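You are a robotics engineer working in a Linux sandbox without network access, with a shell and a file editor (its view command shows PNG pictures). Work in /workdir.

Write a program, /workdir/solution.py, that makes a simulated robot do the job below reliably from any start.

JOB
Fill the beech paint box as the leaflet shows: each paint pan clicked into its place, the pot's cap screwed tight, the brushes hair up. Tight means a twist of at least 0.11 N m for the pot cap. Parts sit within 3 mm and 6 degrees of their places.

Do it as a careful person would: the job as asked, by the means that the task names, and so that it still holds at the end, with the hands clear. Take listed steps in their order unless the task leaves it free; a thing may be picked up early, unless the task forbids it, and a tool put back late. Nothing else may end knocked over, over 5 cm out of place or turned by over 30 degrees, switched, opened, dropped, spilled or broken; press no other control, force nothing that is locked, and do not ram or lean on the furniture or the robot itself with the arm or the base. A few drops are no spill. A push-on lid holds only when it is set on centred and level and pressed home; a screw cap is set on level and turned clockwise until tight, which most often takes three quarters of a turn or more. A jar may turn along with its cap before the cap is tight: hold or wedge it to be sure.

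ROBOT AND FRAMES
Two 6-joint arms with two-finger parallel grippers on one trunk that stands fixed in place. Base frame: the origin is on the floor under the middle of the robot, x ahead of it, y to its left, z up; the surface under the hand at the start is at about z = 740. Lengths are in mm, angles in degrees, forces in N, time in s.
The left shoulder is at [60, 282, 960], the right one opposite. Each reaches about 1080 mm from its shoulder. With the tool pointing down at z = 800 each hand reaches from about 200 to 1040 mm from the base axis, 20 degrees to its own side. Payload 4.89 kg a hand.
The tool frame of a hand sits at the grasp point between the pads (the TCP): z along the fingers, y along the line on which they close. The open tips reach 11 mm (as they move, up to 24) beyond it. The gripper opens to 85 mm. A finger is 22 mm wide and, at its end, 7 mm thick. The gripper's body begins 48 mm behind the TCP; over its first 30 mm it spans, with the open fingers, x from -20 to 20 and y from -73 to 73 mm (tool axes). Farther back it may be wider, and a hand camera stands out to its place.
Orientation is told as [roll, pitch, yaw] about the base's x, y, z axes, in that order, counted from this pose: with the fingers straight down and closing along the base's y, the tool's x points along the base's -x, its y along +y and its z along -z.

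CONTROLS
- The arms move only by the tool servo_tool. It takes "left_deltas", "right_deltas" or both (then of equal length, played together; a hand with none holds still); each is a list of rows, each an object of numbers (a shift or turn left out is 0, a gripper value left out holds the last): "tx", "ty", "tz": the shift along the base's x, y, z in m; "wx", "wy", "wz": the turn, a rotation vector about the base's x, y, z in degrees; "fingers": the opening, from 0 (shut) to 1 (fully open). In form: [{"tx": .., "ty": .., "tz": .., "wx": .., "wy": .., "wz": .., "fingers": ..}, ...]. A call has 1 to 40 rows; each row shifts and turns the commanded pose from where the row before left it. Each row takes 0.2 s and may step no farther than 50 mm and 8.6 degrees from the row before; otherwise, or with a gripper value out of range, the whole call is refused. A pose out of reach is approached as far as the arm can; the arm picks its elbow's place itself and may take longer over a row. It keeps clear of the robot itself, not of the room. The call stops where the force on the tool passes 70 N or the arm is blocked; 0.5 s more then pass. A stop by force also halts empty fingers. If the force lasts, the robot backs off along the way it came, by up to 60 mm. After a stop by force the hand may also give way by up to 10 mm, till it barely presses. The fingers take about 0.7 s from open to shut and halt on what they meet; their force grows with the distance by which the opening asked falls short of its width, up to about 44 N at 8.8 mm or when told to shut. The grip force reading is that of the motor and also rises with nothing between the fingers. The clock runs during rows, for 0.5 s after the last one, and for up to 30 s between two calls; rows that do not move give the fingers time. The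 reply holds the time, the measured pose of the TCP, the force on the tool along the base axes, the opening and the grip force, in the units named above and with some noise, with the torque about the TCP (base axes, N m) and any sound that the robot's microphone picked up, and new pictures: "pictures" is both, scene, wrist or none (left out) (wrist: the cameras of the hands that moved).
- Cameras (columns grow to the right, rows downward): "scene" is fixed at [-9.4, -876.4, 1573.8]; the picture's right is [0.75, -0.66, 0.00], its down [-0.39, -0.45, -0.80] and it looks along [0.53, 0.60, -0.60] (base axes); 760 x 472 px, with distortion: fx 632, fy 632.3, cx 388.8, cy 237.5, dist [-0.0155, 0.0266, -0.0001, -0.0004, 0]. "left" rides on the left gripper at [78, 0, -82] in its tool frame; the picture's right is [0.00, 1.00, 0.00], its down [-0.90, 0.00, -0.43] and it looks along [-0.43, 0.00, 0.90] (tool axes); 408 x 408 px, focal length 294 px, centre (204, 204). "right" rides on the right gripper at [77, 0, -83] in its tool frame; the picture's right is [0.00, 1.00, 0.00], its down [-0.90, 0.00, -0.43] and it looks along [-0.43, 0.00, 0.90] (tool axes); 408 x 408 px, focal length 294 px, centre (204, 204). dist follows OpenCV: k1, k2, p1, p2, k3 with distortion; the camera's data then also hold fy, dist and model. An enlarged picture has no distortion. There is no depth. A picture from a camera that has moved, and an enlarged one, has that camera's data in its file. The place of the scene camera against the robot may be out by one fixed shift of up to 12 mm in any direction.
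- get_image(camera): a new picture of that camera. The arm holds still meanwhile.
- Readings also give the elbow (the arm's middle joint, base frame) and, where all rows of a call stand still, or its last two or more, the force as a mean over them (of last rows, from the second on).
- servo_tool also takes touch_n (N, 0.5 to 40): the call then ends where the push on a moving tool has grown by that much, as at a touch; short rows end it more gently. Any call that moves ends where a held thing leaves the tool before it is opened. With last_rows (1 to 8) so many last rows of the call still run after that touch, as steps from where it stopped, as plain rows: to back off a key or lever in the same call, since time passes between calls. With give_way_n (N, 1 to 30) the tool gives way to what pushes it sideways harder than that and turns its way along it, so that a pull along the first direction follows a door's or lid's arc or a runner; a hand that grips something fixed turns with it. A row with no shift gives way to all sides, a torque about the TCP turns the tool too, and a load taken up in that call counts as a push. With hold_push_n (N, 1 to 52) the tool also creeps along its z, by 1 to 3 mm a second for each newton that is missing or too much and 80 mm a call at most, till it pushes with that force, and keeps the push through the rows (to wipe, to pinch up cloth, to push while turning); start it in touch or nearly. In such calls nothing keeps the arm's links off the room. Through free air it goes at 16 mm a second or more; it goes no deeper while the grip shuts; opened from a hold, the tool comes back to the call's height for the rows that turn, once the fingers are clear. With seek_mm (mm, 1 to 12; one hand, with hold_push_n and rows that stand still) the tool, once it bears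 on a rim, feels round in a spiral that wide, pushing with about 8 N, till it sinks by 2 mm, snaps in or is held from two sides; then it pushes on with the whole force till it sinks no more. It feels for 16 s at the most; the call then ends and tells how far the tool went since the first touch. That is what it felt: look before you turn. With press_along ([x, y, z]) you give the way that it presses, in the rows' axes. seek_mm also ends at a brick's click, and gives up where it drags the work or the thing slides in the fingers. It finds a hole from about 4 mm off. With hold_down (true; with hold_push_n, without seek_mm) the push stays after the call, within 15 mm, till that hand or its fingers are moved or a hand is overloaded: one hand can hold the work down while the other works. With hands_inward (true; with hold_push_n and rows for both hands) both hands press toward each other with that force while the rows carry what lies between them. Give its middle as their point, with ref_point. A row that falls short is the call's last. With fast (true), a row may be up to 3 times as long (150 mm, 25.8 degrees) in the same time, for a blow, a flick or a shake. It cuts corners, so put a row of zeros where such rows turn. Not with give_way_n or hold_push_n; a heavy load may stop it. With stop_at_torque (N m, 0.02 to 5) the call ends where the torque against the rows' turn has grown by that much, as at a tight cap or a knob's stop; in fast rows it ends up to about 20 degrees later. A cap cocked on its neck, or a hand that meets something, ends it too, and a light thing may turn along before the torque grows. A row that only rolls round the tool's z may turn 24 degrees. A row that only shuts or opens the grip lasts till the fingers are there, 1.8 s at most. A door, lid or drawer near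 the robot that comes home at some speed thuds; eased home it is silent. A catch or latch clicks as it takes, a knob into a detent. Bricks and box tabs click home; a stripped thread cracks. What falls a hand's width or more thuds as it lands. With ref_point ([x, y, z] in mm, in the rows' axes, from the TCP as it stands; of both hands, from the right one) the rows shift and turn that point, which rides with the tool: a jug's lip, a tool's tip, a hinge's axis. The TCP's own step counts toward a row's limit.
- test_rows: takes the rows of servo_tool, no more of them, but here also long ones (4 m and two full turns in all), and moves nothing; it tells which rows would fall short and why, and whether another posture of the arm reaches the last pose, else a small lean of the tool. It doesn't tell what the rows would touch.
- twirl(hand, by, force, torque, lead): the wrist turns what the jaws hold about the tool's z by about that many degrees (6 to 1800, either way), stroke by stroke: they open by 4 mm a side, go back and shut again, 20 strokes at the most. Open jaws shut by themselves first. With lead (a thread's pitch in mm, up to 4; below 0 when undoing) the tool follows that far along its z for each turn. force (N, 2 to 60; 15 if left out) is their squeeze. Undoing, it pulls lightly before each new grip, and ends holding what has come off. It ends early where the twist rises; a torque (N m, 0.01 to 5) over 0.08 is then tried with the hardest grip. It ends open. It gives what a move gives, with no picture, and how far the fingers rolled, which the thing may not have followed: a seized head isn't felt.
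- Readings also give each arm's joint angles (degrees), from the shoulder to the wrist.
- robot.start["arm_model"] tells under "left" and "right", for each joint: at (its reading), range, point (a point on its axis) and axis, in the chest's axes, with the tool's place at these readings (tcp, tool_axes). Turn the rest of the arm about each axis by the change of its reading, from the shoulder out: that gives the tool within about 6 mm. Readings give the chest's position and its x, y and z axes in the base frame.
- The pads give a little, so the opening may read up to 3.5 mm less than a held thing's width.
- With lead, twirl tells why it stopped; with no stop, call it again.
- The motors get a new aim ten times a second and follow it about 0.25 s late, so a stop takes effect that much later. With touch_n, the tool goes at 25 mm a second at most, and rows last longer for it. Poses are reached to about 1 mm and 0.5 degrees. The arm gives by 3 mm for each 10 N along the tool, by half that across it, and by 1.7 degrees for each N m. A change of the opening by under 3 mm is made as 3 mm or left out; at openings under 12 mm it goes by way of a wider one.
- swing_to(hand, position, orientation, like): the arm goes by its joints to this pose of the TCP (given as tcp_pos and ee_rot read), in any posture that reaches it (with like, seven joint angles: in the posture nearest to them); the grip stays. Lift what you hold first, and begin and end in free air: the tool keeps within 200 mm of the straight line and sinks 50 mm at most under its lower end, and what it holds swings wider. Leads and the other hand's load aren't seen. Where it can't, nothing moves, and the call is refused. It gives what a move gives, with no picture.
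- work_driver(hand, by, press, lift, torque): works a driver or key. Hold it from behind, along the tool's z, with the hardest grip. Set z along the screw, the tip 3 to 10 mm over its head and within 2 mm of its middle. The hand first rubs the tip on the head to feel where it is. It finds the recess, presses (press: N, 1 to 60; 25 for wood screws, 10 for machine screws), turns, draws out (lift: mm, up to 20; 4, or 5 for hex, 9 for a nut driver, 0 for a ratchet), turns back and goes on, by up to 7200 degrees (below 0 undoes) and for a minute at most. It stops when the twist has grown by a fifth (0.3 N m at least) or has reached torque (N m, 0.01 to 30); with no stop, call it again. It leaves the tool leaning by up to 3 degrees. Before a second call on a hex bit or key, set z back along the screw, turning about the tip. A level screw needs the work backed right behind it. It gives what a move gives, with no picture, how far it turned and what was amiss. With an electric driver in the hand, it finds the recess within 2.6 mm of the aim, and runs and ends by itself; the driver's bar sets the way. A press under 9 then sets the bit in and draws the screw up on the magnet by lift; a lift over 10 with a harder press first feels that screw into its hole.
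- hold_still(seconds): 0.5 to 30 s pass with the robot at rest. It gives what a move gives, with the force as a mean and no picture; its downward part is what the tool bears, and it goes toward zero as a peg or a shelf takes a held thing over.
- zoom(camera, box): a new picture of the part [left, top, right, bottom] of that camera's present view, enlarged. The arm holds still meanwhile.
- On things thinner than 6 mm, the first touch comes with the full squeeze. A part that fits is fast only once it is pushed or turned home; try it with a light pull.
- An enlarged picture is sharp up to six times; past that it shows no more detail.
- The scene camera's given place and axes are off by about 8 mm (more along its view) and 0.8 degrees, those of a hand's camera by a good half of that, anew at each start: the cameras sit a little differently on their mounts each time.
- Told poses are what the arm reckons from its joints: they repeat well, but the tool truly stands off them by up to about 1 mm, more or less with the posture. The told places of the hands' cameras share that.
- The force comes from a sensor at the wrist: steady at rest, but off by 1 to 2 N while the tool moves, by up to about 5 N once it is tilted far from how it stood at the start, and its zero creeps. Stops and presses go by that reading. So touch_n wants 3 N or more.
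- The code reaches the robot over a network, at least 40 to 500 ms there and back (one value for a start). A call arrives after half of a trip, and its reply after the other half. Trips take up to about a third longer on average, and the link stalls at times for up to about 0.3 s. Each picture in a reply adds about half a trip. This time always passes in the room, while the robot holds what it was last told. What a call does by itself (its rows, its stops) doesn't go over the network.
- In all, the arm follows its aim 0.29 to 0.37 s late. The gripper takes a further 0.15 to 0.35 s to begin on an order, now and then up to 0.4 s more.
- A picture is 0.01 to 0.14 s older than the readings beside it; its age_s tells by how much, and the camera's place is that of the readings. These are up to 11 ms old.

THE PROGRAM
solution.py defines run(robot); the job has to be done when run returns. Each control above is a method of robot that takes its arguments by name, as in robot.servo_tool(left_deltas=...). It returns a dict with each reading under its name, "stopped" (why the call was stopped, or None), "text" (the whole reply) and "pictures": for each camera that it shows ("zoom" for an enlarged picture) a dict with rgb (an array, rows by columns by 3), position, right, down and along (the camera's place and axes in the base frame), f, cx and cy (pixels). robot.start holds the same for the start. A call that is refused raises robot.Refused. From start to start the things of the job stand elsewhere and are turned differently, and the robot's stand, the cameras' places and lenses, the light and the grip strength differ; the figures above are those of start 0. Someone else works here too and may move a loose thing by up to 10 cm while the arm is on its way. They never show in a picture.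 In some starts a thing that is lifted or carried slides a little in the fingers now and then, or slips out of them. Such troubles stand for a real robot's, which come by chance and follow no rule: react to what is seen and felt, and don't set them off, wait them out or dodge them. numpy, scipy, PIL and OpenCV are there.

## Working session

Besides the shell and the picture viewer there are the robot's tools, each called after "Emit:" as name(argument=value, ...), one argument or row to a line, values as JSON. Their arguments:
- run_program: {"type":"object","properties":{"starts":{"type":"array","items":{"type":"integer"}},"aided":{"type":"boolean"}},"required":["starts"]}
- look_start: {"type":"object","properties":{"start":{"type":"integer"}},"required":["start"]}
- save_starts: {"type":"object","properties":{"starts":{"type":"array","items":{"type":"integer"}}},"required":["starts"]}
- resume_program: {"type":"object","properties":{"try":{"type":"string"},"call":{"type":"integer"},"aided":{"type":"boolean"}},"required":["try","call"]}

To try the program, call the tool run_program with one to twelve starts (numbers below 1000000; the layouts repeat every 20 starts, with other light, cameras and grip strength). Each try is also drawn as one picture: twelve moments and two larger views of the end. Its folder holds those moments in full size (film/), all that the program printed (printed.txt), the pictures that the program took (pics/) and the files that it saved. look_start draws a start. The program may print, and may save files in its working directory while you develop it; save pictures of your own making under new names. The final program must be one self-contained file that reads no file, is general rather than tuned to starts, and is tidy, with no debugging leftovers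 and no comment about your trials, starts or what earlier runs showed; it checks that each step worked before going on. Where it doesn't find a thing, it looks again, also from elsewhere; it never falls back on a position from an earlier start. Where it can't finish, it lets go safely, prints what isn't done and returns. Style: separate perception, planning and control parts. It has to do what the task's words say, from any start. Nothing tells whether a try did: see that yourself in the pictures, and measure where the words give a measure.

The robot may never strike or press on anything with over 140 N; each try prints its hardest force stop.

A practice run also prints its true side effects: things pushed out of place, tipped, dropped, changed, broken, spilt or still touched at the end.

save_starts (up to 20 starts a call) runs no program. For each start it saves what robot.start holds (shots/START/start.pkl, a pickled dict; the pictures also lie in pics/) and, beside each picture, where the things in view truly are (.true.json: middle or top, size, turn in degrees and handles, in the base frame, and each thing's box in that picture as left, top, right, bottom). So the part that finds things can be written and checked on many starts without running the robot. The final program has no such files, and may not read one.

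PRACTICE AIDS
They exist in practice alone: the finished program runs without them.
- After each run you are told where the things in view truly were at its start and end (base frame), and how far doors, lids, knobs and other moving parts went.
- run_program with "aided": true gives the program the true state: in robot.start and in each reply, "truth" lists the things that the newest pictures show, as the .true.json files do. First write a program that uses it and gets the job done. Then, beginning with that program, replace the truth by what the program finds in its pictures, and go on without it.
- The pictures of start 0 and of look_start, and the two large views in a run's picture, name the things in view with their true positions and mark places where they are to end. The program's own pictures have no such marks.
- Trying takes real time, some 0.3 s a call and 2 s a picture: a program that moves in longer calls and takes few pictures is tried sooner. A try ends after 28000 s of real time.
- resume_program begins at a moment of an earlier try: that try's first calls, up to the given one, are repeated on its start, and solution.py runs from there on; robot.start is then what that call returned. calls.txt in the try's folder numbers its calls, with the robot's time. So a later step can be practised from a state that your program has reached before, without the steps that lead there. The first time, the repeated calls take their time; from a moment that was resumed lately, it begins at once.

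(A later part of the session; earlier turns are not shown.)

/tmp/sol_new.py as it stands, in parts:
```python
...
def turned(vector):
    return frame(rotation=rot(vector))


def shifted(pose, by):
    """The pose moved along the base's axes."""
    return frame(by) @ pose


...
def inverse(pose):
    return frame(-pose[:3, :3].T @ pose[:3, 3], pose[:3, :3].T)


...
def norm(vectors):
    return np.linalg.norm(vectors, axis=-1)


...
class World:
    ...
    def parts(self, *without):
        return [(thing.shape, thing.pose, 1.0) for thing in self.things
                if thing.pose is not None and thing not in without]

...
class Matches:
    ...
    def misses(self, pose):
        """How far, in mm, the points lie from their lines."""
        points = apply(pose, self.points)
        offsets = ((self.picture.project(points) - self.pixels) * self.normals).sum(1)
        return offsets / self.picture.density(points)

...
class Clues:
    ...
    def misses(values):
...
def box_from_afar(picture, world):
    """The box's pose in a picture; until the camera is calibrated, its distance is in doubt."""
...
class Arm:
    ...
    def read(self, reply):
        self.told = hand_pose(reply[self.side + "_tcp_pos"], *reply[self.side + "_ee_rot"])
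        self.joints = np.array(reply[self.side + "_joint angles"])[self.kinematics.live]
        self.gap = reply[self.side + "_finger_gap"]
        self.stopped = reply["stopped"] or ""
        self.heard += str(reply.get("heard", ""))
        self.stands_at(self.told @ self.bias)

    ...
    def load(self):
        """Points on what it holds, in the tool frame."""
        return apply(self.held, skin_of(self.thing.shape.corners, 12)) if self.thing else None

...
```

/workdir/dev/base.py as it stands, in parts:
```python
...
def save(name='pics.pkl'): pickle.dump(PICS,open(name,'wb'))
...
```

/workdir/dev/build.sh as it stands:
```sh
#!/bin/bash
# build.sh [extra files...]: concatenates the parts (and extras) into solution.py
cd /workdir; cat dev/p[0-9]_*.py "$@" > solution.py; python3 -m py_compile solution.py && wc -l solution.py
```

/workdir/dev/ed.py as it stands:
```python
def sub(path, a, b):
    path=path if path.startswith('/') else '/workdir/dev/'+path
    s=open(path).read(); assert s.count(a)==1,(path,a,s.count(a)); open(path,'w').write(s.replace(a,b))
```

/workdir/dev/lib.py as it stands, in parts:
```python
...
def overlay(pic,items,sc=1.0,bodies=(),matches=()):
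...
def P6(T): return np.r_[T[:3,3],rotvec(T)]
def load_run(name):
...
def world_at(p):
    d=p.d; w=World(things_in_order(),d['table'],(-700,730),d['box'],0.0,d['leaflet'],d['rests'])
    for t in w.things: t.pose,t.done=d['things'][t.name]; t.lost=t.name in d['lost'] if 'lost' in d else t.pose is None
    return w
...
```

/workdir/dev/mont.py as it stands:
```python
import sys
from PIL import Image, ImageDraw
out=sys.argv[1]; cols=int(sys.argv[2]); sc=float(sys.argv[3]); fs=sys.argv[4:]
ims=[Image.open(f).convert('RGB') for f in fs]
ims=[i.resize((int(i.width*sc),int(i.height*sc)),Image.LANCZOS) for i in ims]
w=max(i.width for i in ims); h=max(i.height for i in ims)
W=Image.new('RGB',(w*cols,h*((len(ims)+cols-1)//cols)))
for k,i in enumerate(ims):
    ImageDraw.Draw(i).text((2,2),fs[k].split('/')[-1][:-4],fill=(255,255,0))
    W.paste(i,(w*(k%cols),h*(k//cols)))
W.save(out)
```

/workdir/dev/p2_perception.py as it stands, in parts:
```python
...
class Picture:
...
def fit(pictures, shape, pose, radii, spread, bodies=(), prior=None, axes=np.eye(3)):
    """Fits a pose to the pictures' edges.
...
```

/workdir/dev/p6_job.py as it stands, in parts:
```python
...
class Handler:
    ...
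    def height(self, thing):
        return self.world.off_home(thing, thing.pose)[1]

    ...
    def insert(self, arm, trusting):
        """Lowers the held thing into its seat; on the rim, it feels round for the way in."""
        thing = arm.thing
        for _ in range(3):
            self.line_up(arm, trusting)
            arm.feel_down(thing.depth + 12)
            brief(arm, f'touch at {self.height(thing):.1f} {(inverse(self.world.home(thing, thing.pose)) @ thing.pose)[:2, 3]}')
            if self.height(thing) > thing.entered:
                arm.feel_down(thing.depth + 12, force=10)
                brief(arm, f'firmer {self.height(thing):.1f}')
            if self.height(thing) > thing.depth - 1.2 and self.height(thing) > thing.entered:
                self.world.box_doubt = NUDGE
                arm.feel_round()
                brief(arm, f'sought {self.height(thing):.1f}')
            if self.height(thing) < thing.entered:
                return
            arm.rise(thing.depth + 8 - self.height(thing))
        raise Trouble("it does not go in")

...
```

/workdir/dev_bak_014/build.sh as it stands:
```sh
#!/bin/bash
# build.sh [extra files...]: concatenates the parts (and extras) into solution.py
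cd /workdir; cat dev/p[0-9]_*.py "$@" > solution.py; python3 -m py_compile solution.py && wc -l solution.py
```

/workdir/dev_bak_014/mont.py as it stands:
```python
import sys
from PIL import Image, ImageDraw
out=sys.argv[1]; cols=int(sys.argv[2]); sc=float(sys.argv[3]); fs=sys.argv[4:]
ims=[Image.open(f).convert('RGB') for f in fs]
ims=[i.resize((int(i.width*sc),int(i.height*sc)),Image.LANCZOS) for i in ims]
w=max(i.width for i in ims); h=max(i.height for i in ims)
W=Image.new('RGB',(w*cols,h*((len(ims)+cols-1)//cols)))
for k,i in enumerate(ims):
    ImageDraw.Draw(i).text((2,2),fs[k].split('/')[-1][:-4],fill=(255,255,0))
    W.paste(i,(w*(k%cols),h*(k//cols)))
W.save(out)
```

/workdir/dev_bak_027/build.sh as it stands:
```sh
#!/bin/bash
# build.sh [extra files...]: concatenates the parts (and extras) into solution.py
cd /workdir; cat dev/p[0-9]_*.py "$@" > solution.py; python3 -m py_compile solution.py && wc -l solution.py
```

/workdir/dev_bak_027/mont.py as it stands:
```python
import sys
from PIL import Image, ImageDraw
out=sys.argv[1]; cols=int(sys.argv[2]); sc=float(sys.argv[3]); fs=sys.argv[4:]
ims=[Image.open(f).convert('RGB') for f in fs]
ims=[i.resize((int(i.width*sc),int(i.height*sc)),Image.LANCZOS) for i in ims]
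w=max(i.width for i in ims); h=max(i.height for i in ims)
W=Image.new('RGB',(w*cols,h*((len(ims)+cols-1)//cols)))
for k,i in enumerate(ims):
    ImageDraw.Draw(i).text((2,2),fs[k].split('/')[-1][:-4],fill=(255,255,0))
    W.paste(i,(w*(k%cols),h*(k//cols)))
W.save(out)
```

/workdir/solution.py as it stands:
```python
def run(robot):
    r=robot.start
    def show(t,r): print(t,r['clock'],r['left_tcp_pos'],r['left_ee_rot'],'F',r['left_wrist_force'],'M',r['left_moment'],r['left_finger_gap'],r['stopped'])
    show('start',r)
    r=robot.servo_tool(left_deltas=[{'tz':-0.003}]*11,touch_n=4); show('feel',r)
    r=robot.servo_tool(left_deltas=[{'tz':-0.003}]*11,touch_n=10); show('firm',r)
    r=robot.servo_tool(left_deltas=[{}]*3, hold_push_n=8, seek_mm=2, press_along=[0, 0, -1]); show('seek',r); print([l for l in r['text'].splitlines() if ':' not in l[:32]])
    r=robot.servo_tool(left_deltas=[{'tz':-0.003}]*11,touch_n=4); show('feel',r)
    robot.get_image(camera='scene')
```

Emit:
resume_program(
  try="032_start126",
  call=611,
)

```text
start 126: the program ran to its end; ended at 786 s after 5 calls; force stops 0; side effects: paint brush green is still touched; picture: runs/035_start126/film.png
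truly, at the start (base frame, mm): beech paint box middle [429.0, 57.0, 763.0], turned 179.0 degrees; red paintbrush middle [524.0, -135.0, 756.0], turned 155.0 degrees; green paintbrush middle [569.0, -153.0, 756.0], turned -21.0 degrees; mixing dish middle [426.0, -257.0, 748.0], turned 99.0 degrees; square water pot middle [656.0, -21.0, 762.0], turned -23.0 degrees; block eraser middle [652.0, -253.0, 748.0], turned 25.0 degrees; yellow paint pan middle [559.0, 179.0, 745.0], turned -99.0 degrees; orange paint pan middle [436.0, 202.0, 745.0], turned -84.0 degrees; red paint pan middle [456.0, 508.0, 745.0], turned 53.0 degrees; pink paint pan middle [459.0, 338.0, 745.0], turned -24.0 degrees; purple paint pan middle [511.0, 207.0, 745.0], turned -91.0 degrees; blue paint pan middle [623.0, 462.0, 745.0], turned -144.0 degrees; teal paint pan middle [642.0, 325.0, 745.0], turned 100.0 degrees; green paint pan middle [697.0, 289.0, 745.0], turned 126.0 degrees; beige paint pan middle [798.0, 534.0, 745.0], turned 17.0 degrees; brown paint pan middle [562.0, 269.0, 745.0], turned 36.0 degrees
truly, at the end (base frame, mm): beech paint box middle [432.0, 57.0, 763.0], turned 179.0 degrees; red paintbrush middle [535.0, -3.0, 829.0], turned 132.0 degrees; green paintbrush middle [493.0, -3.0, 828.0], turned 110.0 degrees; mixing dish middle [349.0, 93.0, 764.0], turned 172.0 degrees; square water pot middle [349.0, 23.0, 770.0], turned 0.0 degrees; block eraser middle [435.0, -1.0, 763.0], turned -1.0 degrees; yellow paint pan middle [533.0, 46.0, 766.0], turned 179.0 degrees; orange paint pan middle [510.0, 46.0, 766.0], turned -1.0 degrees; red paint pan middle [488.0, 46.0, 766.0], turned -1.0 degrees; pink paint pan middle [465.0, 46.0, 766.0], turned -1.0 degrees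; purple paint pan middle [442.0, 46.0, 766.0], turned 180.0 degrees; blue paint pan middle [420.0, 47.0, 766.0], turned 179.0 degrees; teal paint pan middle [534.0, 101.0, 766.0], turned -1.0 degrees; green paint pan middle [511.0, 101.0, 766.0], turned 179.0 degrees; beige paint pan middle [488.0, 101.0, 766.0], turned -1.0 degrees; brown paint pan middle [466.0, 101.0, 766.0], turned 0.0 degrees
start 775.2 [495.3, -20.2, 851.5] [-0.4, 63.0, -80.7] F [1.0, 2.9, 0.8] M [-0.33, 0.2, 0.24] 8.6 None
feel 776.6 [495.3, -20.3, 845.8] [-0.4, 63.0, -80.6] F [1.4, 3.1, 1.1] M [-0.28, 0.25, 0.34] 8.6 stopped in row 4 (left hand): the force on the tool changed by as much as was asked; the commanded pose now lies on the row's line, as far along as the tool got
firm 777.8 [495.3, -20.4, 845.8] [-0.4, 63.0, -80.6] F [1.2, 3.5, 1.4] M [-0.29, 0.23, 0.31] 8.6 stopped in row 3 (left hand): the force on the tool changed by as much as was asked; the commanded pose now lies on the row's line, as far along as the tool got
seek 784.8 [495.5, -17.7, 823.7] [-3.5, 63.4, -83.3] F [1.3, 2.6, 1.9] M [-0.31, 0.23, 0.33] 8.6 stopped in row 3 (left hand): it sank and bears again, or is held from two sides; the commanded pose is now the measured one
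["left joints allow a turn about the tool's z of: [150.0, -190.0]", 'the left tool went since the first touch: [0.2, 2.7, -22.0]']
feel 785.8 [495.5, -17.7, 823.6] [-3.5, 63.4, -83.3] F [1.5, 3.0, 1.0] M [-0.31, 0.22, 0.33] 8.6 stopped in row 2 (left hand): the force on the tool changed by as much as was asked; the commanded pose now lies on the row's line, as far along as the tool got
```

```bash
cd /workdir; cat > dev/e.py <<'EOF'
from ed import sub
sub('p6_job.py','''            if self.height(thing) > thing.depth - 1.2 and self.height(thing) > thing.entered:
''','''            if self.height(thing) > max(thing.depth - 4, thing.entered):
''')
EOF
(cd dev && python3 e.py); python3 dev/clean.py solution.py
cat > dev/t85.py <<'EOF'
import sys,glob,re,os
for r in sys.argv[1:]:
    L=[l.split() for l in open(f'/workdir/runs/{r}/calls.txt')]
    s=''.join('z' if l[3]=='zoom' else 's' for l in L)
    pics=sorted(glob.glob(f'/workdir/runs/{r}/pics/*_zoom.png'),key=lambda x:int(os.path.basename(x).split('_')[0]))
    for m in re.finditer('zs{6,}zzz',s):
        k=s[:m.start()].count('z')
        print(r,m.start()+1,m.group(),L[m.start()][1],[os.path.basename(p) for p in pics[k:k+2]])
EOF
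python3 dev/t85.py 032_start121 032_start126 032_start129
```

```text
2510 lines
032_start121 197 zssssssszzz 291.6 ['232_zoom.png', '241_zoom.png']
032_start126 281 zssssssszzz 328.2 ['316_zoom.png', '325_zoom.png']
032_start126 623 zsssssssssszzz 786.2 ['674_zoom.png', '685_zoom.png']
032_start126 668 zsssssssssszzz 839.7 ['720_zoom.png', '731_zoom.png']
032_start129 124 zssssssszzz 169.3 ['149_zoom.png', '158_zoom.png']
032_start129 411 zssssssszzz 590.9 ['458_zoom.png', '467_zoom.png']
032_start129 432 zssssssszzz 625.0 ['480_zoom.png', '489_zoom.png']
```

```bash
cd /workdir; A=runs/032_start121/pics; B=runs/032_start126/pics; C=runs/032_start129/pics; ls $A | grep png | sed -n '/232_/,+9p' | tr '\n' ' '; python3 - <<'EOF'
import glob,os,subprocess,json,numpy as np
fs=[]
for r,n in (('121',232),('126',316),('129',149)):
    pics=sorted(glob.glob(f'/workdir/runs/032_start{r}/pics/*_zoom.png'),key=lambda x:int(os.path.basename(x).split('_')[0]))
    k=[int(os.path.basename(p).split('_')[0]) for p in pics].index(n)
    fs+=[pics[k],pics[k+4],pics[k+5],pics[k+7],pics[k+10]]
subprocess.run(['python3','dev/mont.py','viz/m_empty.png','5','0.75']+fs)
EOF
```

```text
232_zoom.png 241_zoom.png 242_zoom.png 243_zoom.png 245_zoom.png 247_zoom.png 249_zoom.png 252_zoom.png 254_zoom.png 256_zoom.png 
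```

View /workdir/viz/m_empty.png

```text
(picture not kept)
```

```bash
cd /workdir; python3 - <<'EOF'
import glob,os,subprocess,json,numpy as np
pics=sorted(glob.glob(f'/workdir/runs/032_start126/pics/*_zoom.png'),key=lambda x:int(os.path.basename(x).split('_')[0]))
k=[int(os.path.basename(p).split('_')[0]) for p in pics].index(316)
subprocess.run(['python3','dev/mont.py','viz/m_empty.png','6','0.65']+pics[k+1:k+25])
EOF
```

```text
(no output)
```

View /workdir/viz/m_empty.png

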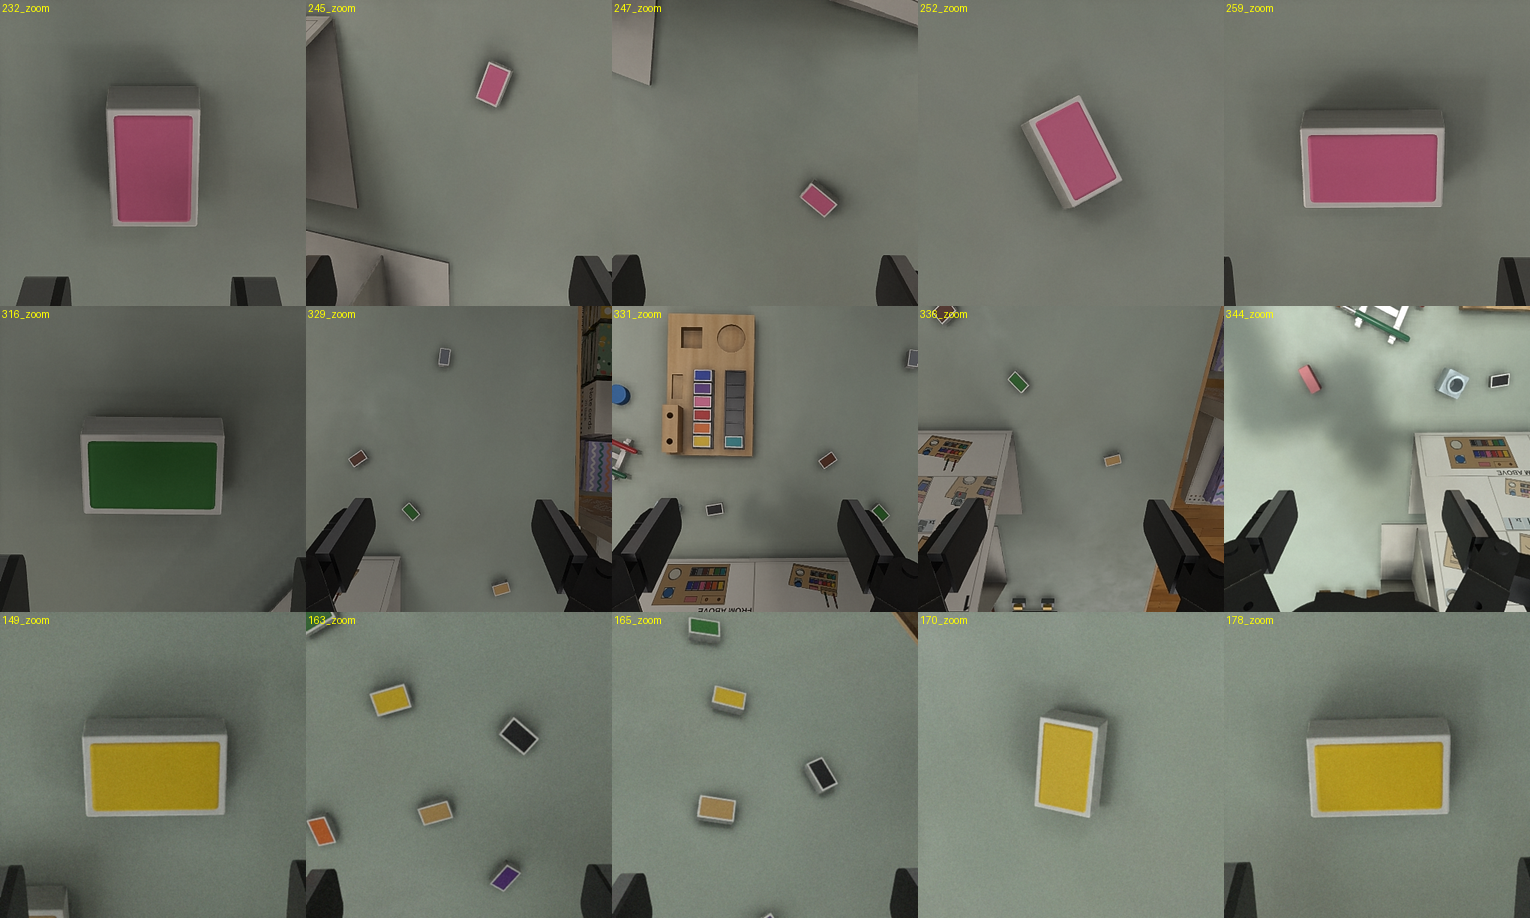

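```bash
cd /workdir; dev/build.sh dev/debug.py
```

```text
2624 solution.py
```

Emit:
run_program(
  starts=[126],
  aided=true,
)

```text
start 126: the program ran to its end; ended at 754 s after 588 calls; force stops 0; side effects: none; picture: runs/036_start126/film.png
truly, at the start (base frame, mm): beech paint box middle [429.0, 57.0, 763.0], turned 179.0 degrees; red paintbrush middle [524.0, -135.0, 756.0], turned 155.0 degrees; green paintbrush middle [569.0, -153.0, 756.0], turned -21.0 degrees; mixing dish middle [426.0, -257.0, 748.0], turned 99.0 degrees; square water pot middle [656.0, -21.0, 762.0], turned -23.0 degrees; block eraser middle [652.0, -253.0, 748.0], turned 25.0 degrees; yellow paint pan middle [559.0, 179.0, 745.0], turned -99.0 degrees; orange paint pan middle [436.0, 202.0, 745.0], turned -84.0 degrees; red paint pan middle [456.0, 508.0, 745.0], turned 53.0 degrees; pink paint pan middle [459.0, 338.0, 745.0], turned -24.0 degrees; purple paint pan middle [511.0, 207.0, 745.0], turned -91.0 degrees; blue paint pan middle [623.0, 462.0, 745.0], turned -144.0 degrees; teal paint pan middle [642.0, 325.0, 745.0], turned 100.0 degrees; green paint pan middle [697.0, 289.0, 745.0], turned 126.0 degrees; beige paint pan middle [798.0, 534.0, 745.0], turned 17.0 degrees; brown paint pan middle [562.0, 269.0, 745.0], turned 36.0 degrees
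truly, at the end (base frame, mm): beech paint box middle [430.0, 55.0, 763.0], turned 180.0 degrees; red paintbrush middle [533.0, -6.0, 829.0], turned 131.0 degrees; green paintbrush middle [489.0, -5.0, 828.0], turned 109.0 degrees; mixing dish middle [347.0, 91.0, 763.0], turned -180.0 degrees; square water pot middle [347.0, 21.0, 770.0], turned 0.0 degrees; block eraser middle [434.0, -4.0, 763.0], turned 0.0 degrees; yellow paint pan middle [531.0, 44.0, 766.0], turned 179.0 degrees; orange paint pan middle [508.0, 44.0, 766.0], turned 0.0 degrees; red paint pan middle [485.0, 44.0, 766.0], turned 0.0 degrees; pink paint pan middle [463.0, 44.0, 766.0], turned 0.0 degrees; purple paint pan middle [440.0, 44.0, 766.0], turned 180.0 degrees; blue paint pan middle [417.0, 45.0, 766.0], turned 180.0 degrees; teal paint pan middle [531.0, 99.0, 766.0], turned 0.0 degrees; green paint pan middle [509.0, 99.0, 766.0], turned 180.0 degrees; beige paint pan middle [486.0, 99.0, 766.0], turned 0.0 degrees; brown paint pan middle [463.0, 99.0, 766.0], turned 0.0 degrees
The paint box is filled.
VmHWM: 294956 kB cpu 51.572597706 clock 754.0 pics 262
```

```bash
cd /workdir; python3 dev/clean.py solution.py; md5sum solution.py; grep -n "view_box\|calibrated\|touched\|sides" runs/036_start126/log.txt | cut -c1-220; tail -75 runs/036_start126/log.txt | cut -c1-230 | head -50
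```

```text
2510 lines
8ad7a3a2ad9c0bf055da6ba49bd4ad44  solution.py
1:[26s p8] sides (np.float64(-512.0), np.float64(668.0))
4:[33s p11] view_box 0.93 [ -7.   -14.83  -8.88  -0.09   0.44  -0.76]
5:[36s p14] view_box 0.83 [-8.46 -2.31 -8.11  0.12  0.13 -0.59]
6:[41s p17] view_box 0.99 [  7.04  -6.41 -10.04   0.32  -0.39  -0.3 ]
7:[44s p20] view_box 0.9 [  3.82  -6.44 -11.29  -0.16  -0.39  -0.68]
8:[47s p23] view_box 0.92 [ -1.76 -16.63  -9.6   -0.37  -0.1   -0.33]
9:[47s p23] calibrated right 0.5 [429.2   58.27 739.1   -0.    -0.01 179.46] [ 3.49  2.74 -8.77 -0.32  0.35  0.04]
11:[58s p25] touched 739.8139741246405 [429.16  58.22 739.6   -0.    -0.02 179.45] [ 3.48  2.77 -9.28 -0.32  0.35  0.04] middle 0.9932570113735185
12:[66s p28] view_box 0.91 [ 2.73 -0.47  1.    0.18  0.22 -0.67]
13:[69s p31] view_box 0.95 [ 2.89 -2.01  2.71 -0.08 -0.49 -0.46]
14:[72s p34] view_box 0.97 [ 3.18  2.2   2.27  0.46 -0.37 -0.34]
15:[75s p37] view_box 0.94 [-0.72  3.66  2.19  0.37  0.42 -0.51]
16:[79s p40] view_box 0.99 [-3.68 -1.1   2.75 -0.3   0.35 -0.56]
17:[79s p40] calibrated left 0.9 [429.35  57.97 741.    -0.14   0.11 179.66] [ 2.16  0.25  0.51  0.01  0.36 -0.79]
19:[88s p42] touched 740.4532265683258 [429.37  57.97 740.56  -0.14   0.11 179.66] [ 2.26  0.28  0.94  0.01  0.36 -0.79] middle 1.7502478615660757
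337:[657s p231] view_box 0.95 [-0.23 -0.42  0.63 -0.26  0.18 -0.1 ]
338:[662s p234] view_box 0.97 [-0.28 -0.02  0.37 -0.01 -0.   -0.06]
339:[666s p237] view_box 0.97 [ 0.08 -0.38  0.57 -0.08  0.   -0.02]
356:[715s p247] view_box 0.86 [ 0.28  0.75 -0.24 -0.34 -0.04 -0.27]
357:[718s p250] view_box 0.91 [ 0.57  0.25 -0.01 -0.12  0.08 -0.05]
358:[724s p253] view_box 0.95 [-0.09  1.3  -0.12 -0.3   0.06 -0.14]
361:[732s p256] view_box 0.91 [ 0.23 -0.22  0.44  0.   -0.03  0.01]
362:[735s p259] view_box 0.91 [ 0.45 -1.02  1.02  0.15  0.14  0.07]
363:[741s p262] view_box 0.94 [ 0.33 -0.21  0.77 -0.1   0.07 -0.04]
[550s p214] grip 0.67 206 [-0.02 -0.04  0.   -0.    0.    0.  ] [  -0.23    0.99   27.74   89.94 -155.77   -0.12]
[554s p215] load 0.65 0.06 [ 0.03  0.05 -0.   -0.    0.   -0.  ]
[554s p216] box 0.99 787 [-0.2  -0.03  0.43 -0.01  0.   -0.01]
[556s p217] load 0.63 0.04 [ 0.02  0.03  0.   -0.    0.   -0.  ]
[556s p218] box 0.98 541 [ 0.01 -0.23 -0.6  -0.03 -0.11 -0.02]
[556s p218] miss [ 0.43 -0.18 13.63  0.11 -0.11  0.  ]
[558s p219] load 0.66 0.04 [ 0.02  0.03  0.   -0.    0.   -0.  ]
[558s p220] box 0.96 619 [ 0.24  0.11 -0.05  0.05  0.03  0.19]
[558s p220] miss [-0.15  0.41 12.68  0.17 -0.1   0.  ]
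[559s p220] touch at 9.0 [0.26 0.74] [346.4, 23.3, 819.6] [0.1, -0.4, 89.4] F [-0.8, -0.5, 0.1] M [0.07, -0.09, 0.01] gap 34.3 33.9 | stopped in row 3 (right hand): the force on the tool changed by as muc 
[561s p220] firmer 6.0 [346.2, 22.5, 816.6] [0.1, -0.5, 89.4] F [-0.4, -0.2, 1.4] M [0.12, -0.04, -0.01] gap 34.3 34.0 | stopped in row 4 (right hand): the force on the tool changed by as muc 
[569s p220] stroke 36 j6 169 h 3.8 [345.7, 23.1, 814.4] [0.2, -0.5, -126.6] F [-0.3, -4.3, 6.3] M [0.04, -0.12, 0.0] gap 34.3 33.3 |  
[584s p220] regripped [345.5, 24.6, 814.6] [0.0, -0.4, -150.7] F [-0.4, -0.9, 0.9] M [0.02, -0.21, -0.03] gap 34.3 33.3 |  
[597s p220] stroke 56 j6 169 h 1.0 [345.4, 23.1, 811.8] [0.0, -0.3, -126.8] F [0.7, -2.4, 5.0] M [0.03, -0.21, -0.02] gap 34.3 34.1 |  
[611s p220] regripped [346.1, 24.7, 811.4] [0.0, -0.4, -150.6] F [-1.3, -0.3, -0.1] M [0.1, -0.15, -0.05] gap 34.3 33.5 |  
[621s p220] stroke 56 j6 -18 h 0.3 [347.4, 19.0, 810.7] [0.2, -0.2, 59.8] F [-2.2, 0.3, 1.3] M [0.18, -0.11, -0.08] gap 34.3 34.0 | stopped in row 26 (right hand): the torque grew by the amount asked; t 
[625s p220] stroke 14 j6 -3 h -0.0 [346.7, 19.2, 810.4] [0.0, -0.2, 44.9] F [-1.9, -0.1, 1.2] M [0.08, -0.11, -0.01] gap 34.3 33.9 | stopped in row 11 (right hand): the torque grew by the amount asked; t 
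[628s p221] box 0.8 1017 [-0.83  0.72  0.58  0.19  0.18  0.1 ]
[628s p222] seated 0.86 212 [-0.85 -0.85  0.12 -0.    0.18  0.08] [1.18 0.12 0.18]
[628s p222] checkpoint 510 red brush
[628s p222] plan red brush right True [  17.2     0.     60.76   -0.   -117.     -0.  ] 9 [532.09  -4.08 830.21]
[632s p223] lying red brush 0.62 [ 0.17  0.12  0.26 -0.16 -0.04  0.  ]
[636s p223] gripped [525.9, -129.8, 773.7] [0.3, -26.5, 66.4] F [-1.6, -1.2, 0.6] M [0.14, -0.16, -0.1] gap 8.6 34.1 |  
[636s p224] grip 0.38 157 [-0.   -0.   -0.58  0.    0.   -0.  ] [-46.28   0.99  43.07   0.   116.46  -0.  ]
[642s p225] load 0.45 0.04 [ 0.   -0.    0.04 -0.   -0.    0.  ]
[642s p226] box 0.89 1941 [ 0.21  0.68 -0.6   0.19 -0.19  0.1 ]
[644s p227] load 0.42 0.08 [ 0.   -0.    0.08 -0.   -0.    0.  ]
[644s p228] box 0.95 2008 [ 0.07 -0.22 -0.51 -0.18 -0.02  0.03]
[644s p228] miss [ 0.16  0.62 26.5  -0.11 -0.37 -0.  ]
[647s p228] touch at -0.1 [-0.2   0.24] [545.5, -15.9, 824.3] [-0.3, 63.1, -40.6] F [-1.3, -0.5, 1.2] M [0.06, -0.11, -0.31] gap 8.6 33.3 | stopped in row 12 (right hand): the force on the tool changed by as mu 
[657s p231] view_box 0.95 [-0.23 -0.42  0.63 -0.26  0.18 -0.1 ]
[662s p234] view_box 0.97 [-0.28 -0.02  0.37 -0.01 -0.   -0.06]
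[666s p237] view_box 0.97 [ 0.08 -0.38  0.57 -0.08  0.   -0.02]
[666s p237] at_home red brush 276 [0.33 0.07 0.11]
[666s p237] checkpoint 540 green brush
[666s p237] plan green brush left True [  17.2     0.     60.76   -0.   -117.     -0.  ] 9 [489.15  -3.9  828.18]
[681s p238] lying green brush 0.57 [ 0.01  0.62 -3.78  0.03  0.    0.  ]
[681s p238] plan green brush left True [  17.2     0.     60.76   -0.   -117.     -0.  ] 9 [489.15  -3.9  828.18]
[683s p239] lying green brush 0.58 [0.01 0.23 1.97 0.02 0.01 0.  ]
[688s p239] gripped [571.2, -149.3, 772.7] [0.1, -27.2, 66.7] F [-0.3, 0.0, 1.8] M [-0.14, 0.09, 0.05] gap 8.6 34.0 |  
[688s p240] grip 0.21 147 [-0.    0.   -2.18 -0.    0.   -0.  ] [-48.38   1.75  44.48  -0.   117.14   0.  ]
[695s p241] load 0.33 0.13 [ 0.   -0.   -2.05 -0.    0.    0.  ]
[695s p242] box 0.96 1563 [-0.9   0.03  0.66  0.17 -0.01  0.28]
[696s p243] load 0.28 0.15 [-0.   -0.   -2.03 -0.    0.    0.  ]
[696s p244] box 0.96 1357 [-0.04 -0.33 -0.12  0.05  0.01  0.01]
[696s p244] miss [ 0.25 -0.28 25.61  0.27  0.22 -0.  ]
[698s p244] touch at 21.0 [ 0.31 -0.39] [492.4, -23.0, 846.3] [0.6, 62.8, -79.7] F [0.8, 3.0, 1.9] M [-0.32, 0.23, 0.25] gap 8.6 33.5 | stopped in row 4 (left hand): the force on the tool changed by as much 
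[699s p244] firmer 21.0 [492.5, -23.1, 846.3] [0.6, 62.8, -79.7] F [0.8, 2.9, 1.4] M [-0.26, 0.24, 0.25] gap 8.6 33.7 | stopped in row 3 (left hand): the force on the tool changed by as much 
[706s p244] sought -1.2 [492.8, -21.6, 823.8] [-1.9, 63.8, -81.9] F [0.9, 3.4, 2.0] M [-0.29, 0.19, 0.25] gap 8.6 33.9 | stopped in row 3 (left hand): it sank and bears again, or is held from 
[715s p247] view_box 0.86 [ 0.28  0.75 -0.24 -0.34 -0.04 -0.27]
```

```bash
cd /workdir; cat > dev/e.py <<'EOF'
from ed import sub
sub('p6_job.py','''            if self.height(thing) > max(thing.depth - 4, thing.entered):
''','''            if self.height(thing) > thing.entered:
''')
EOF
(cd dev && python3 e.py); python3 dev/clean.py solution.py; cat dev/lib.py; cat runs/032_start126/pics/325_zoom.json; sed -n 1,110p dev/p2_perception.py
```

```text
2510 lines
import sys,glob,pickle,time,json,re
sys.path.insert(0,'/workdir/dev')
for _f in sorted(glob.glob('/workdir/dev/p[0-9]_*.py')): exec(compile(open(_f).read(),_f,'exec'))
from show import montage
TAG=['']
VERBOSE=[True]
def log(*a):
    if VERBOSE[0]: print(*a)
def brief(*a): pass
np.set_printoptions(precision=3,suppress=True,linewidth=190)
def overlay(pic,items,sc=1.0,bodies=(),matches=()):
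    im=cv2.resize(pic.rgb.astype(np.uint8),None,fx=sc,fy=sc,interpolation=cv2.INTER_CUBIC)
    for shape,pose in items:
        _,px,n,l=visible_edges(pic,shape,pose,[pic.hand,*bodies])
        for u in ((px+.5)*sc-.5).round().astype(int): cv2.circle(im,tuple(map(int,u)),1,(255,0,0),-1) if sc>1.3 else cv2.line(im,tuple(map(int,u)),tuple(map(int,u)),(255,0,0))
    for m in matches:
        if m.picture is pic:
            for u,w in zip(((m.pixels+.5)*sc-.5).round().astype(int),m.weights):
                if w>0: cv2.line(im,tuple(map(int,u)),tuple(map(int,u)),(0,255,0))
    return im
def told_mount(start,side):
    T=frame(start[side+'_tcp_pos'],Rotation.from_euler('xyz',start[side+'_ee_rot'],degrees=True).as_matrix()@FINGERS_DOWN)
    return inverse(T)@camera_pose(start['pictures'][side])
def load_start(s): return pickle.load(open(f'/workdir/shots/{s%20}/start.pkl','rb'))
def truths(s):
    out={}
    for f in glob.glob(f'/workdir/shots/{s%20}/pics/*.true.json'):
        d=json.load(open(f)); d=d if isinstance(d,list) else d.get('things',d)
        for t in d: out[t['name']]=t
    return out
def P6(T): return np.r_[T[:3,3],rotvec(T)]
def load_run(name):
    import os
    if os.path.exists(f'/workdir/runs/{name}/data.pkl'): D=pickle.load(open(f'/workdir/runs/{name}/data.pkl','rb'))
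    else:
        D=dict(pics=[]); f=open(f'/workdir/runs/{name}/data.stream','rb')
        while f.peek(1): D['pics'].append(pickle.load(f))
    class Lazy:
        def __len__(s): return len(D['pics'])
        def __getitem__(s,i): return [one(d) for d in D['pics'][i]] if isinstance(i,slice) else cached(i)
    cached=lru_cache(12)(lambda i:one(D['pics'][i]))
    def one(d):
        T=d['told']; e=Eye(d['mount'],d['error'],d['scale'],d['doubt'],d.get('middle',0),d.get('tt',(0.07,0,4.9)))
        p=Picture(dict(rgb=d['rgb'],position=T[:3,3],right=T[:3,0],down=T[:3,1],along=T[:3,2],f=d['f'],cx=d['centre'][0]+.5,cy=d['centre'][1]+.5),e,d['gap'])
        p.d=d; p.tag=d['tag']; return p
    return D,Lazy()
SH={t.name:t.shape for t in things_in_order()}

def world_at(p):
    d=p.d; w=World(things_in_order(),d['table'],(-700,730),d['box'],0.0,d['leaflet'],d['rests'])
    for t in w.things: t.pose,t.done=d['things'][t.name]; t.lost=t.name in d['lost'] if 'lost' in d else t.pose is None
    return w
def named(w,n): return [t for t in w.things if t.name.startswith(n)][0]
{"position": [454.3, 155.0, 1057.5], "right": [0.9654, -0.2608, 0.0009], "down": [-0.2354, -0.8696, 0.434], "along": [-0.1124, -0.4191, -0.901], "f": 294.3, "cx": 204.0, "cy": 204.0, "age_s": 0.136}

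# ======================================================================================
# Perception
# ======================================================================================

def camera_pose(data):
    axes = np.array([data["right"], data["down"], data["along"]]).T
    return frame(data["position"], Rotation.from_matrix(axes).as_matrix())


@dataclass
class Eye:
    """A hand camera: its told place on the tool, and how it truly differs from that."""
    mount: np.ndarray
    error: np.ndarray = field(default_factory=frame)
    scale: float = 1.0
    doubt: float = 8.0      # how far off the hand may seem in its pictures
    middle: float = 0.0     # where along the tool's y it sees the middle between the fingers
    table_tint: np.ndarray = None


class Picture:
    def __init__(self, data, eye, gap):
        self.rgb = np.asarray(data["rgb"])
        self.eye, self.gap, self.told = eye, gap, camera_pose(data)
        self.told_focus, self.centre = data["f"], np.array([data["cx"], data["cy"]]) - 0.5
        self.tool = self.told @ inverse(eye.mount)
        self.size = np.array(self.rgb.shape[1::-1])

    @property
    def pose(self):
        return self.told @ self.eye.error

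    @property
    def focus(self):
        return self.told_focus * self.eye.scale

    @property
    def hand(self):
        """The hand in view; what lies between its fingers is left free."""
        return hand_shape(round(self.gap + 4.5)), self.tool, self.eye.doubt

    def seen_from(self, tool, gap):
        """The same camera at another pose of the tool, to tell what would be in view."""
        view = copy(self)
        view.tool, view.told, view.gap = tool, tool @ self.eye.mount, gap
        return view

    def project(self, points):
        local = apply(inverse(self.pose), points)
        return local[..., :2] / np.maximum(local[..., 2:], 1) * self.focus + self.centre

    def rays(self, pixels):
        across = (np.asarray(pixels, float) - self.centre) / self.focus
        return np.concatenate([across, np.ones_like(across[..., :1])], -1) @ self.pose[:3, :3].T

    def ground(self, pixels, height):
        """The points at this height that the pixels show."""
        rays, eye = self.rays(pixels), self.pose[:3, 3]
        return eye + rays * (height - eye[2]) / np.minimum(rays[..., 2:], -1e-3)

    def density(self, point):
        """Pixels for each mm at this point."""
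        return self.focus / apply(inverse(self.pose), point)[..., 2]

    def contains(self, pixels, border=0):
        return ((pixels >= border) & (pixels <= self.size - 1 - border)).all(-1)

    def blurred(self, sigma):
        return blur(self, round(2 * np.log2(max(sigma, 0.7))))

    def covered(self, bodies):
        """The mask of the pixels that these (shape, pose, margin) may cover."""
        mask = np.zeros(self.rgb.shape[:2], np.uint8)
        for shape, pose, margin in bodies:
            for solid in shape.solids:
                grown = solid.corners + margin * np.sign(solid.corners - solid.centre)
                points = apply(pose, grown)
                if apply(inverse(self.pose), points)[:, 2].max() > 40:
                    outline = cv2.convexHull(self.project(points).round().astype(np.int32))
                    cv2.fillConvexPoly(mask, outline, 1)
        return mask > 0


@lru_cache(24)
def blur(picture, half_octaves):
    return cv2.GaussianBlur(np.float32(picture.rgb), (0, 0), 2 ** (half_octaves / 2))


def sample(image, pixels):
    pixels = np.asarray(pixels, np.float32)
    return cv2.remap(image, pixels[..., 0], pixels[..., 1], cv2.INTER_LINEAR,
                     borderMode=cv2.BORDER_REPLICATE)


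# ---- Fitting a known shape to the edges in pictures ------------------------------------

def hidden(camera, points, bodies):
    """Which points the bodies, each (shape, pose, margin), hide from a camera at that place."""
    result = np.zeros(len(points), bool)
    for shape, pose, margin in bodies:
        back = inverse(pose)
        eye, local = apply(back, camera), apply(back, points)
        if norm(np.cross(unit(local - eye), shape.centre - eye)).min(initial=1e9) \
                < shape.radius + 2 * margin:
            for solid in shape.solids:
                result |= solid.hides(eye, local, margin)
    return result
```

```bash
cd /workdir; cat > dev/t86.py <<'EOF'
exec(open('dev/lib.py').read())
from PIL import Image
D,P=load_run('036_start126')
i=[k for k,d in enumerate(D['pics']) if d['tag']=='green pan' and d['side']=='left'][0]
w=world_at(P[i]); eye=P[i].eye
def pic(n):
    d=json.load(open(f'runs/032_start126/pics/{n}_zoom.json')); d['rgb']=np.array(Image.open(f'runs/032_start126/pics/{n}_zoom.png').convert('RGB'))
    return Picture(d,eye,85)
ps=[pic(n) for n in (325,326,327)]
print(P6(w.box))
for dx,dy,dyaw in ((0,0,0),(1,1,0),(2,2,-.5),(-1,0,0),(2,0,0),(0,2,0)):
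    w2=copy(w); w2.box=shifted(w.box@turned(Z*dyaw),[dx,dy,0])
    pose=box_from_afar(ps[0],w2)
    r=fit(ps,BOX,pose,(1.5,.8,.5),(15,15,5,1,1,4),w.parts()); r.tolerance=.6
    print(P6(inverse(w.box)@pose),round(r.support,2),P6(inverse(w.box)@r.pose))
EOF
python3 dev/t86.py; sed -n 110,270p dev/p2_perception.py
```

```text
[430.048  57.688 740.721  -0.084   0.096 179.551]
[ 0.55   1.586  0.557 -0.009 -0.253  0.046] 0.65 [ 0.343  1.657  0.364  0.082 -0.12   0.095]
[ 0.548  1.585  0.557 -0.013 -0.255  0.046] 0.65 [ 0.343  1.656  0.368  0.08  -0.122  0.095]
[ 0.549  1.584  0.559 -0.013 -0.253  0.046] 0.65 [ 0.343  1.657  0.364  0.081 -0.12   0.095]
[ 0.55   1.586  0.558 -0.008 -0.252  0.046] 0.65 [ 0.342  1.658  0.362  0.083 -0.119  0.096]
[ 0.55   1.585  0.557 -0.012 -0.254  0.047] 0.65 [ 0.343  1.656  0.367  0.08  -0.123  0.094]
[ 0.551  1.586  0.556 -0.009 -0.252  0.046] 0.65 [ 0.343  1.658  0.363  0.083 -0.119  0.095]


def visible_edges(picture, shape, pose, bodies=()):
    """The shape's edge points in view: in its own frame, with their pixels, normals, lengths."""
    eye, parts = apply(inverse(pose), picture.pose[:3, 3]), []
    for solid in shape.solids:
        edges = solid.edges
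        rays = eye - edges[:, :3]
        facing = [(rays * edges[:, k:k + 3]).sum(1) > 0 for k in (6, 9)]
        edges = edges[(facing[0] != facing[1]) | (facing[0] & (edges[:, 13] > 0))]
        for other in shape.solids:
            if other is not solid:
                edges = edges[~other.hides(eye, edges[:, :3], -0.1)]
        parts.append(edges)
    edges = np.vstack(parts)
    edges = edges[picture.contains(picture.project(apply(pose, edges[:, :3])), 4)]
    edges = edges[~hidden(picture.pose[:3, 3], apply(pose, edges[:, :3]), bodies)]
    points = apply(pose, edges[:, :3])
    pixels = picture.project(points)
    along = picture.project(points + 0.1 * edges[:, 3:6] @ pose[:3, :3].T) - pixels
    lengths = edges[:, 12] * norm(along) / (0.1 * picture.density(points))
    return edges[:, :3], pixels, unit(along)[:, ::-1] * [1, -1], lengths


@dataclass
class Matches:
    """Edge points of a shape, and the lines in a picture on which they were found."""
    picture: Picture
    points: np.ndarray
    pixels: np.ndarray
    normals: np.ndarray
    weights: np.ndarray
    length: float

    def misses(self, pose):
        """How far, in mm, the points lie from their lines."""
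        points = apply(pose, self.points)
        offsets = ((self.picture.project(points) - self.pixels) * self.normals).sum(1)
        return offsets / self.picture.density(points)

    def slopes(self, pose, pivot):
        """How the misses change with a shift and with a turn about the pivot."""
        camera, points = self.picture.pose, apply(pose, self.points)
        local = apply(inverse(camera), points)
        depth = -(local[:, :2] * self.normals).sum(1) / local[:, 2]
        shift = np.c_[self.normals, depth] @ camera[:3, :3].T
        return np.c_[shift, np.radians(np.cross(points - pivot, shift))]


def match_edges(picture, shape, pose, radius, bodies):
    """Looks across each edge, up to the radius, for the clearest step in colour."""
    points, pixels, normals, lengths = visible_edges(picture, shape, pose, bodies)
    if len(points) == 0:
        return Matches(picture, points, pixels, normals, lengths, 0.0)
    reach = max(2.5, radius * np.median(picture.density(apply(pose, points))))
    count = int(np.clip(reach / 0.6, 5, 12))
    spacing = reach / count
    offsets = np.arange(-count - 1, count + 2) * spacing
    line = pixels[:, None] + normals[:, None] * offsets[:, None]
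    beside = (normals[:, ::-1] * [1, -1])[:, None] * max(1.2, spacing)
    image = picture.blurred(0.8 * spacing)
    profile = sum(sample(image, line + k * beside) for k in (-1, 0, 1)) / 3
    steps = norm(profile[:, 2:] - profile[:, :-2])
    peaks = (steps[:, 1:-1] >= steps[:, :-2]) & (steps[:, 1:-1] > steps[:, 2:])
    nearness = np.exp(-(offsets[2:-2] / reach) ** 2)
    best = (np.sqrt(steps[:, 1:-1]) * peaks * nearness).argmax(1)
    rows = np.arange(len(points))
    before, peak, after = (steps[rows, best + k] for k in range(3))
    found = offsets[best + 2] + spacing * np.clip(
        0.5 * (after - before) / np.maximum(2 * peak - before - after, 1e-6), -1, 1)
    contrast = peak / (profile[rows, best + 2].mean(1) + 25)
    weights = lengths * peaks[rows, best] * np.clip((contrast - 0.02) / 0.05, 0, 1)
    return Matches(picture, points, pixels + normals * found[:, None], normals, weights,
                   lengths.sum())


@dataclass
class Fit:
    pose: np.ndarray
    matches: list
    tolerance: float

    @property
    def length(self):
        """The length of the edges in view."""
        return sum(each.length for each in self.matches)

    @property
    def support(self):
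        """The share of the edges in view that the pictures bear out within the tolerance."""
        return sum(each.weights @ (abs(each.misses(self.pose)) < self.tolerance)
                   for each in self.matches) / (self.length + 10)


def fit(pictures, shape, pose, radii, spread, bodies=(), prior=None, axes=np.eye(3)):
    """Fits a pose to the pictures' edges.

    The spread tells how far it may lie from the prior: three shifts and three turns,
    along the given axes.
    """
    prior = pose if prior is None else prior
    stiffness = np.kron(np.eye(2), axes.T) / np.array(spread)[:, None]
    matches = []
    for radius in radii:
        matches = [match_edges(picture, shape, pose, radius, [picture.hand, *bodies])
                   for picture in pictures]
        weights = np.concatenate([each.weights for each in matches])
        for tolerance in (0.6 * radius, 0.3 * radius, 0.2 * radius):
            pivot = shape.middle(pose)
            misses = np.concatenate([each.misses(pose) for each in matches])
            slopes = np.vstack([each.slopes(pose, pivot) for each in matches])
            trust = weights / (1 + (misses / tolerance) ** 2) ** 2 / (0.7 * radius) ** 2
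            drift = np.r_[pivot - shape.middle(prior), rotvec(pose @ inverse(prior))]
            step = -np.linalg.solve(
                slopes.T @ (slopes * trust[:, None]) + stiffness.T @ stiffness,
                slopes.T @ (misses * trust) + stiffness.T @ stiffness @ drift)
            pose = shifted(swivelled(pose, pivot, step[3:]), step[:3])
    return Fit(pose, matches, 0.6 * radii[-1])


class Clues:
    """Maps of a picture over which a shape can be slid by up to the reach.

    The first twelve show edges, by their direction; the given layers follow them.
    """

    def __init__(self, picture, point, cell, reach, layers=()):
        self.picture = picture
        self.scale = min(1.0, 1 / (cell * picture.density(point)))
        self.span = int(np.ceil(reach * picture.density(point) * self.scale))
        image = np.log(self.shrunk(picture.blurred(0.6 / self.scale)) + 20)
        dx, dy = (cv2.Sobel(image, cv2.CV_32F, k, 1 - k, scale=0.25) for k in (1, 0))
        across = np.array([norm(dx * np.cos(angle) + dy * np.sin(angle))
                           for angle in np.arange(12) * np.pi / 12])
        edges = np.maximum(across - 1.5 * np.roll(across, 6, 0), 0)
        maps = np.float32([*(edges / (edges + 0.12)), *map(self.shrunk, layers)])
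        maps = np.pad(maps, [(0, 0)] + [(self.span + 1, self.span + 1)] * 2)
        self.windows = sliding_window_view(maps, (2 * self.span + 1,) * 2, (1, 2))

    def shrunk(self, image):
        return cv2.resize(image, None, fx=self.scale, fy=self.scale)

    def sums(self, layers, pixels, weights):
        """For each shift, the weighted sum of what the layers show at the shifted pixels."""
        columns, rows = ((pixels + 0.5) * self.scale + 0.5).round().astype(int).T
        return np.tensordot(np.float32(weights), self.windows[layers, rows, columns], 1)

    def edge_scores(self, shape, pose, bodies=()):
        _, pixels, normals, lengths = visible_edges(self.picture, shape, pose, bodies)
        bins = np.round(np.arctan2(normals[:, 1], normals[:, 0]) * 12 / np.pi).astype(int) % 12
        return self.sums(bins, pixels, lengths / (lengths.sum() + 10))

    def layer_scores(self, layer, points):
        pixels = self.picture.project(points)
        pixels = pixels[self.picture.contains(pixels, 4)]
        return self.sums(12 + layer, pixels, np.full(len(pixels), 1 / len(points)))

    def shifts(self, point, places):
        """The rows and columns of the scores that take the point to these places."""
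        moves = (self.picture.project(places) - self.picture.project(point)) * self.scale
        return tuple(np.clip(moves.round().astype(int) + self.span, 0, 2 * self.span).T[::-1])
```

```bash
cd /workdir; cat >> dev/t86.py <<'EOF'
for m in r.matches:
    mi=m.misses(r.pose); print(round(m.length),round(m.weights.sum()),round(m.weights@(abs(mi)<.6)),np.percentile(abs(mi),[50,75,90]))
for p in ps:
    q=fit([p],BOX,r.pose,(1.5,.8,.5),(15,15,5,1,1,4),w.parts()); q.tolerance=.6; print(round(q.support,2),P6(inverse(r.pose)@q.pose))
Image.fromarray(np.hstack([overlay(p,[(BOX,r.pose)],1.4,w.parts(),r.matches) for p in ps])).save('viz/m_box.png')
EOF
python3 dev/t86.py | tail -6
```

```text
2428 2427 2066 [0.175 0.387 1.291]
1621 1250 767 [0.553 1.007 1.096]
1279 1076 619 [0.463 0.949 1.05 ]
0.86 [ 0.19  -0.108  0.237 -0.118 -0.147 -0.054]
0.95 [-0.126 -0.911 -0.567 -0.025  0.229  0.073]
0.83 [ 0.161 -0.832 -0.658 -0.102 -0.113 -0.024]
```

View /workdir/viz/m_box.png

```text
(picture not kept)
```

```bash
cd /workdir; for n in 325 326 327; do cat runs/032_start126/pics/${n}_zoom.json; echo; done; python3 - <<'EOF'
import glob,os,json,numpy as np
# how far the camera's told place moves between back-to-back pictures
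out=[]
for r in sorted(glob.glob('/workdir/runs/032_*')):
    L=[l.split() for l in open(r+'/calls.txt')]
    s=''.join('z' if l[3]=='zoom' else 's' for l in L)
    js=sorted(glob.glob(r+'/pics/*_zoom.json'),key=lambda x:int(os.path.basename(x).split('_')[0]))
    idx=[i for i,c in enumerate(s) if c=='z']
    for k in range(len(idx)-1):
        if idx[k+1]==idx[k]+1:
            a,b=json.load(open(js[k])),json.load(open(js[k+1]))
            out.append(np.linalg.norm(np.array(a['position'])-b['position']))
out=np.array(out); print(len(out),np.percentile(out,[50,90,99,100]))
EOF
```

```text
{"position": [454.3, 155.0, 1057.5], "right": [0.9654, -0.2608, 0.0009], "down": [-0.2354, -0.8696, 0.434], "along": [-0.1124, -0.4191, -0.901], "f": 294.3, "cx": 204.0, "cy": 204.0, "age_s": 0.136}
{"position": [454.5, 155.1, 1057.4], "right": [0.9655, -0.2603, 0.0002], "down": [-0.2345, -0.8694, 0.4349], "along": [-0.113, -0.4199, -0.9006], "f": 655.5, "cx": 93.8, "cy": 309.1, "age_s": 0.119}
{"position": [454.6, 155.1, 1057.3], "right": [0.9656, -0.26, -0.0002], "down": [-0.2341, -0.8694, 0.4352], "along": [-0.1133, -0.4202, -0.9004], "f": 679.2, "cx": 323.1, "cy": 258.1, "age_s": 0.138}
1141 [0.1        0.24494897 0.63076401 1.28452326]
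```

```bash
cd /workdir; python3 dev/clean.py solution.py; md5sum solution.py; cp solution.py dev/solution_v037.py; diff dev/solution_v032.py solution.py; cp dev/p*.py dev_bak_032/
```

```text
2510 lines
992eaf5a57e5564ea7db4ee3541b695e  solution.py
2358c2358
<             if self.height(thing) > thing.depth - 1.2 and self.height(thing) > thing.entered:
---
>             if self.height(thing) > thing.entered:
```

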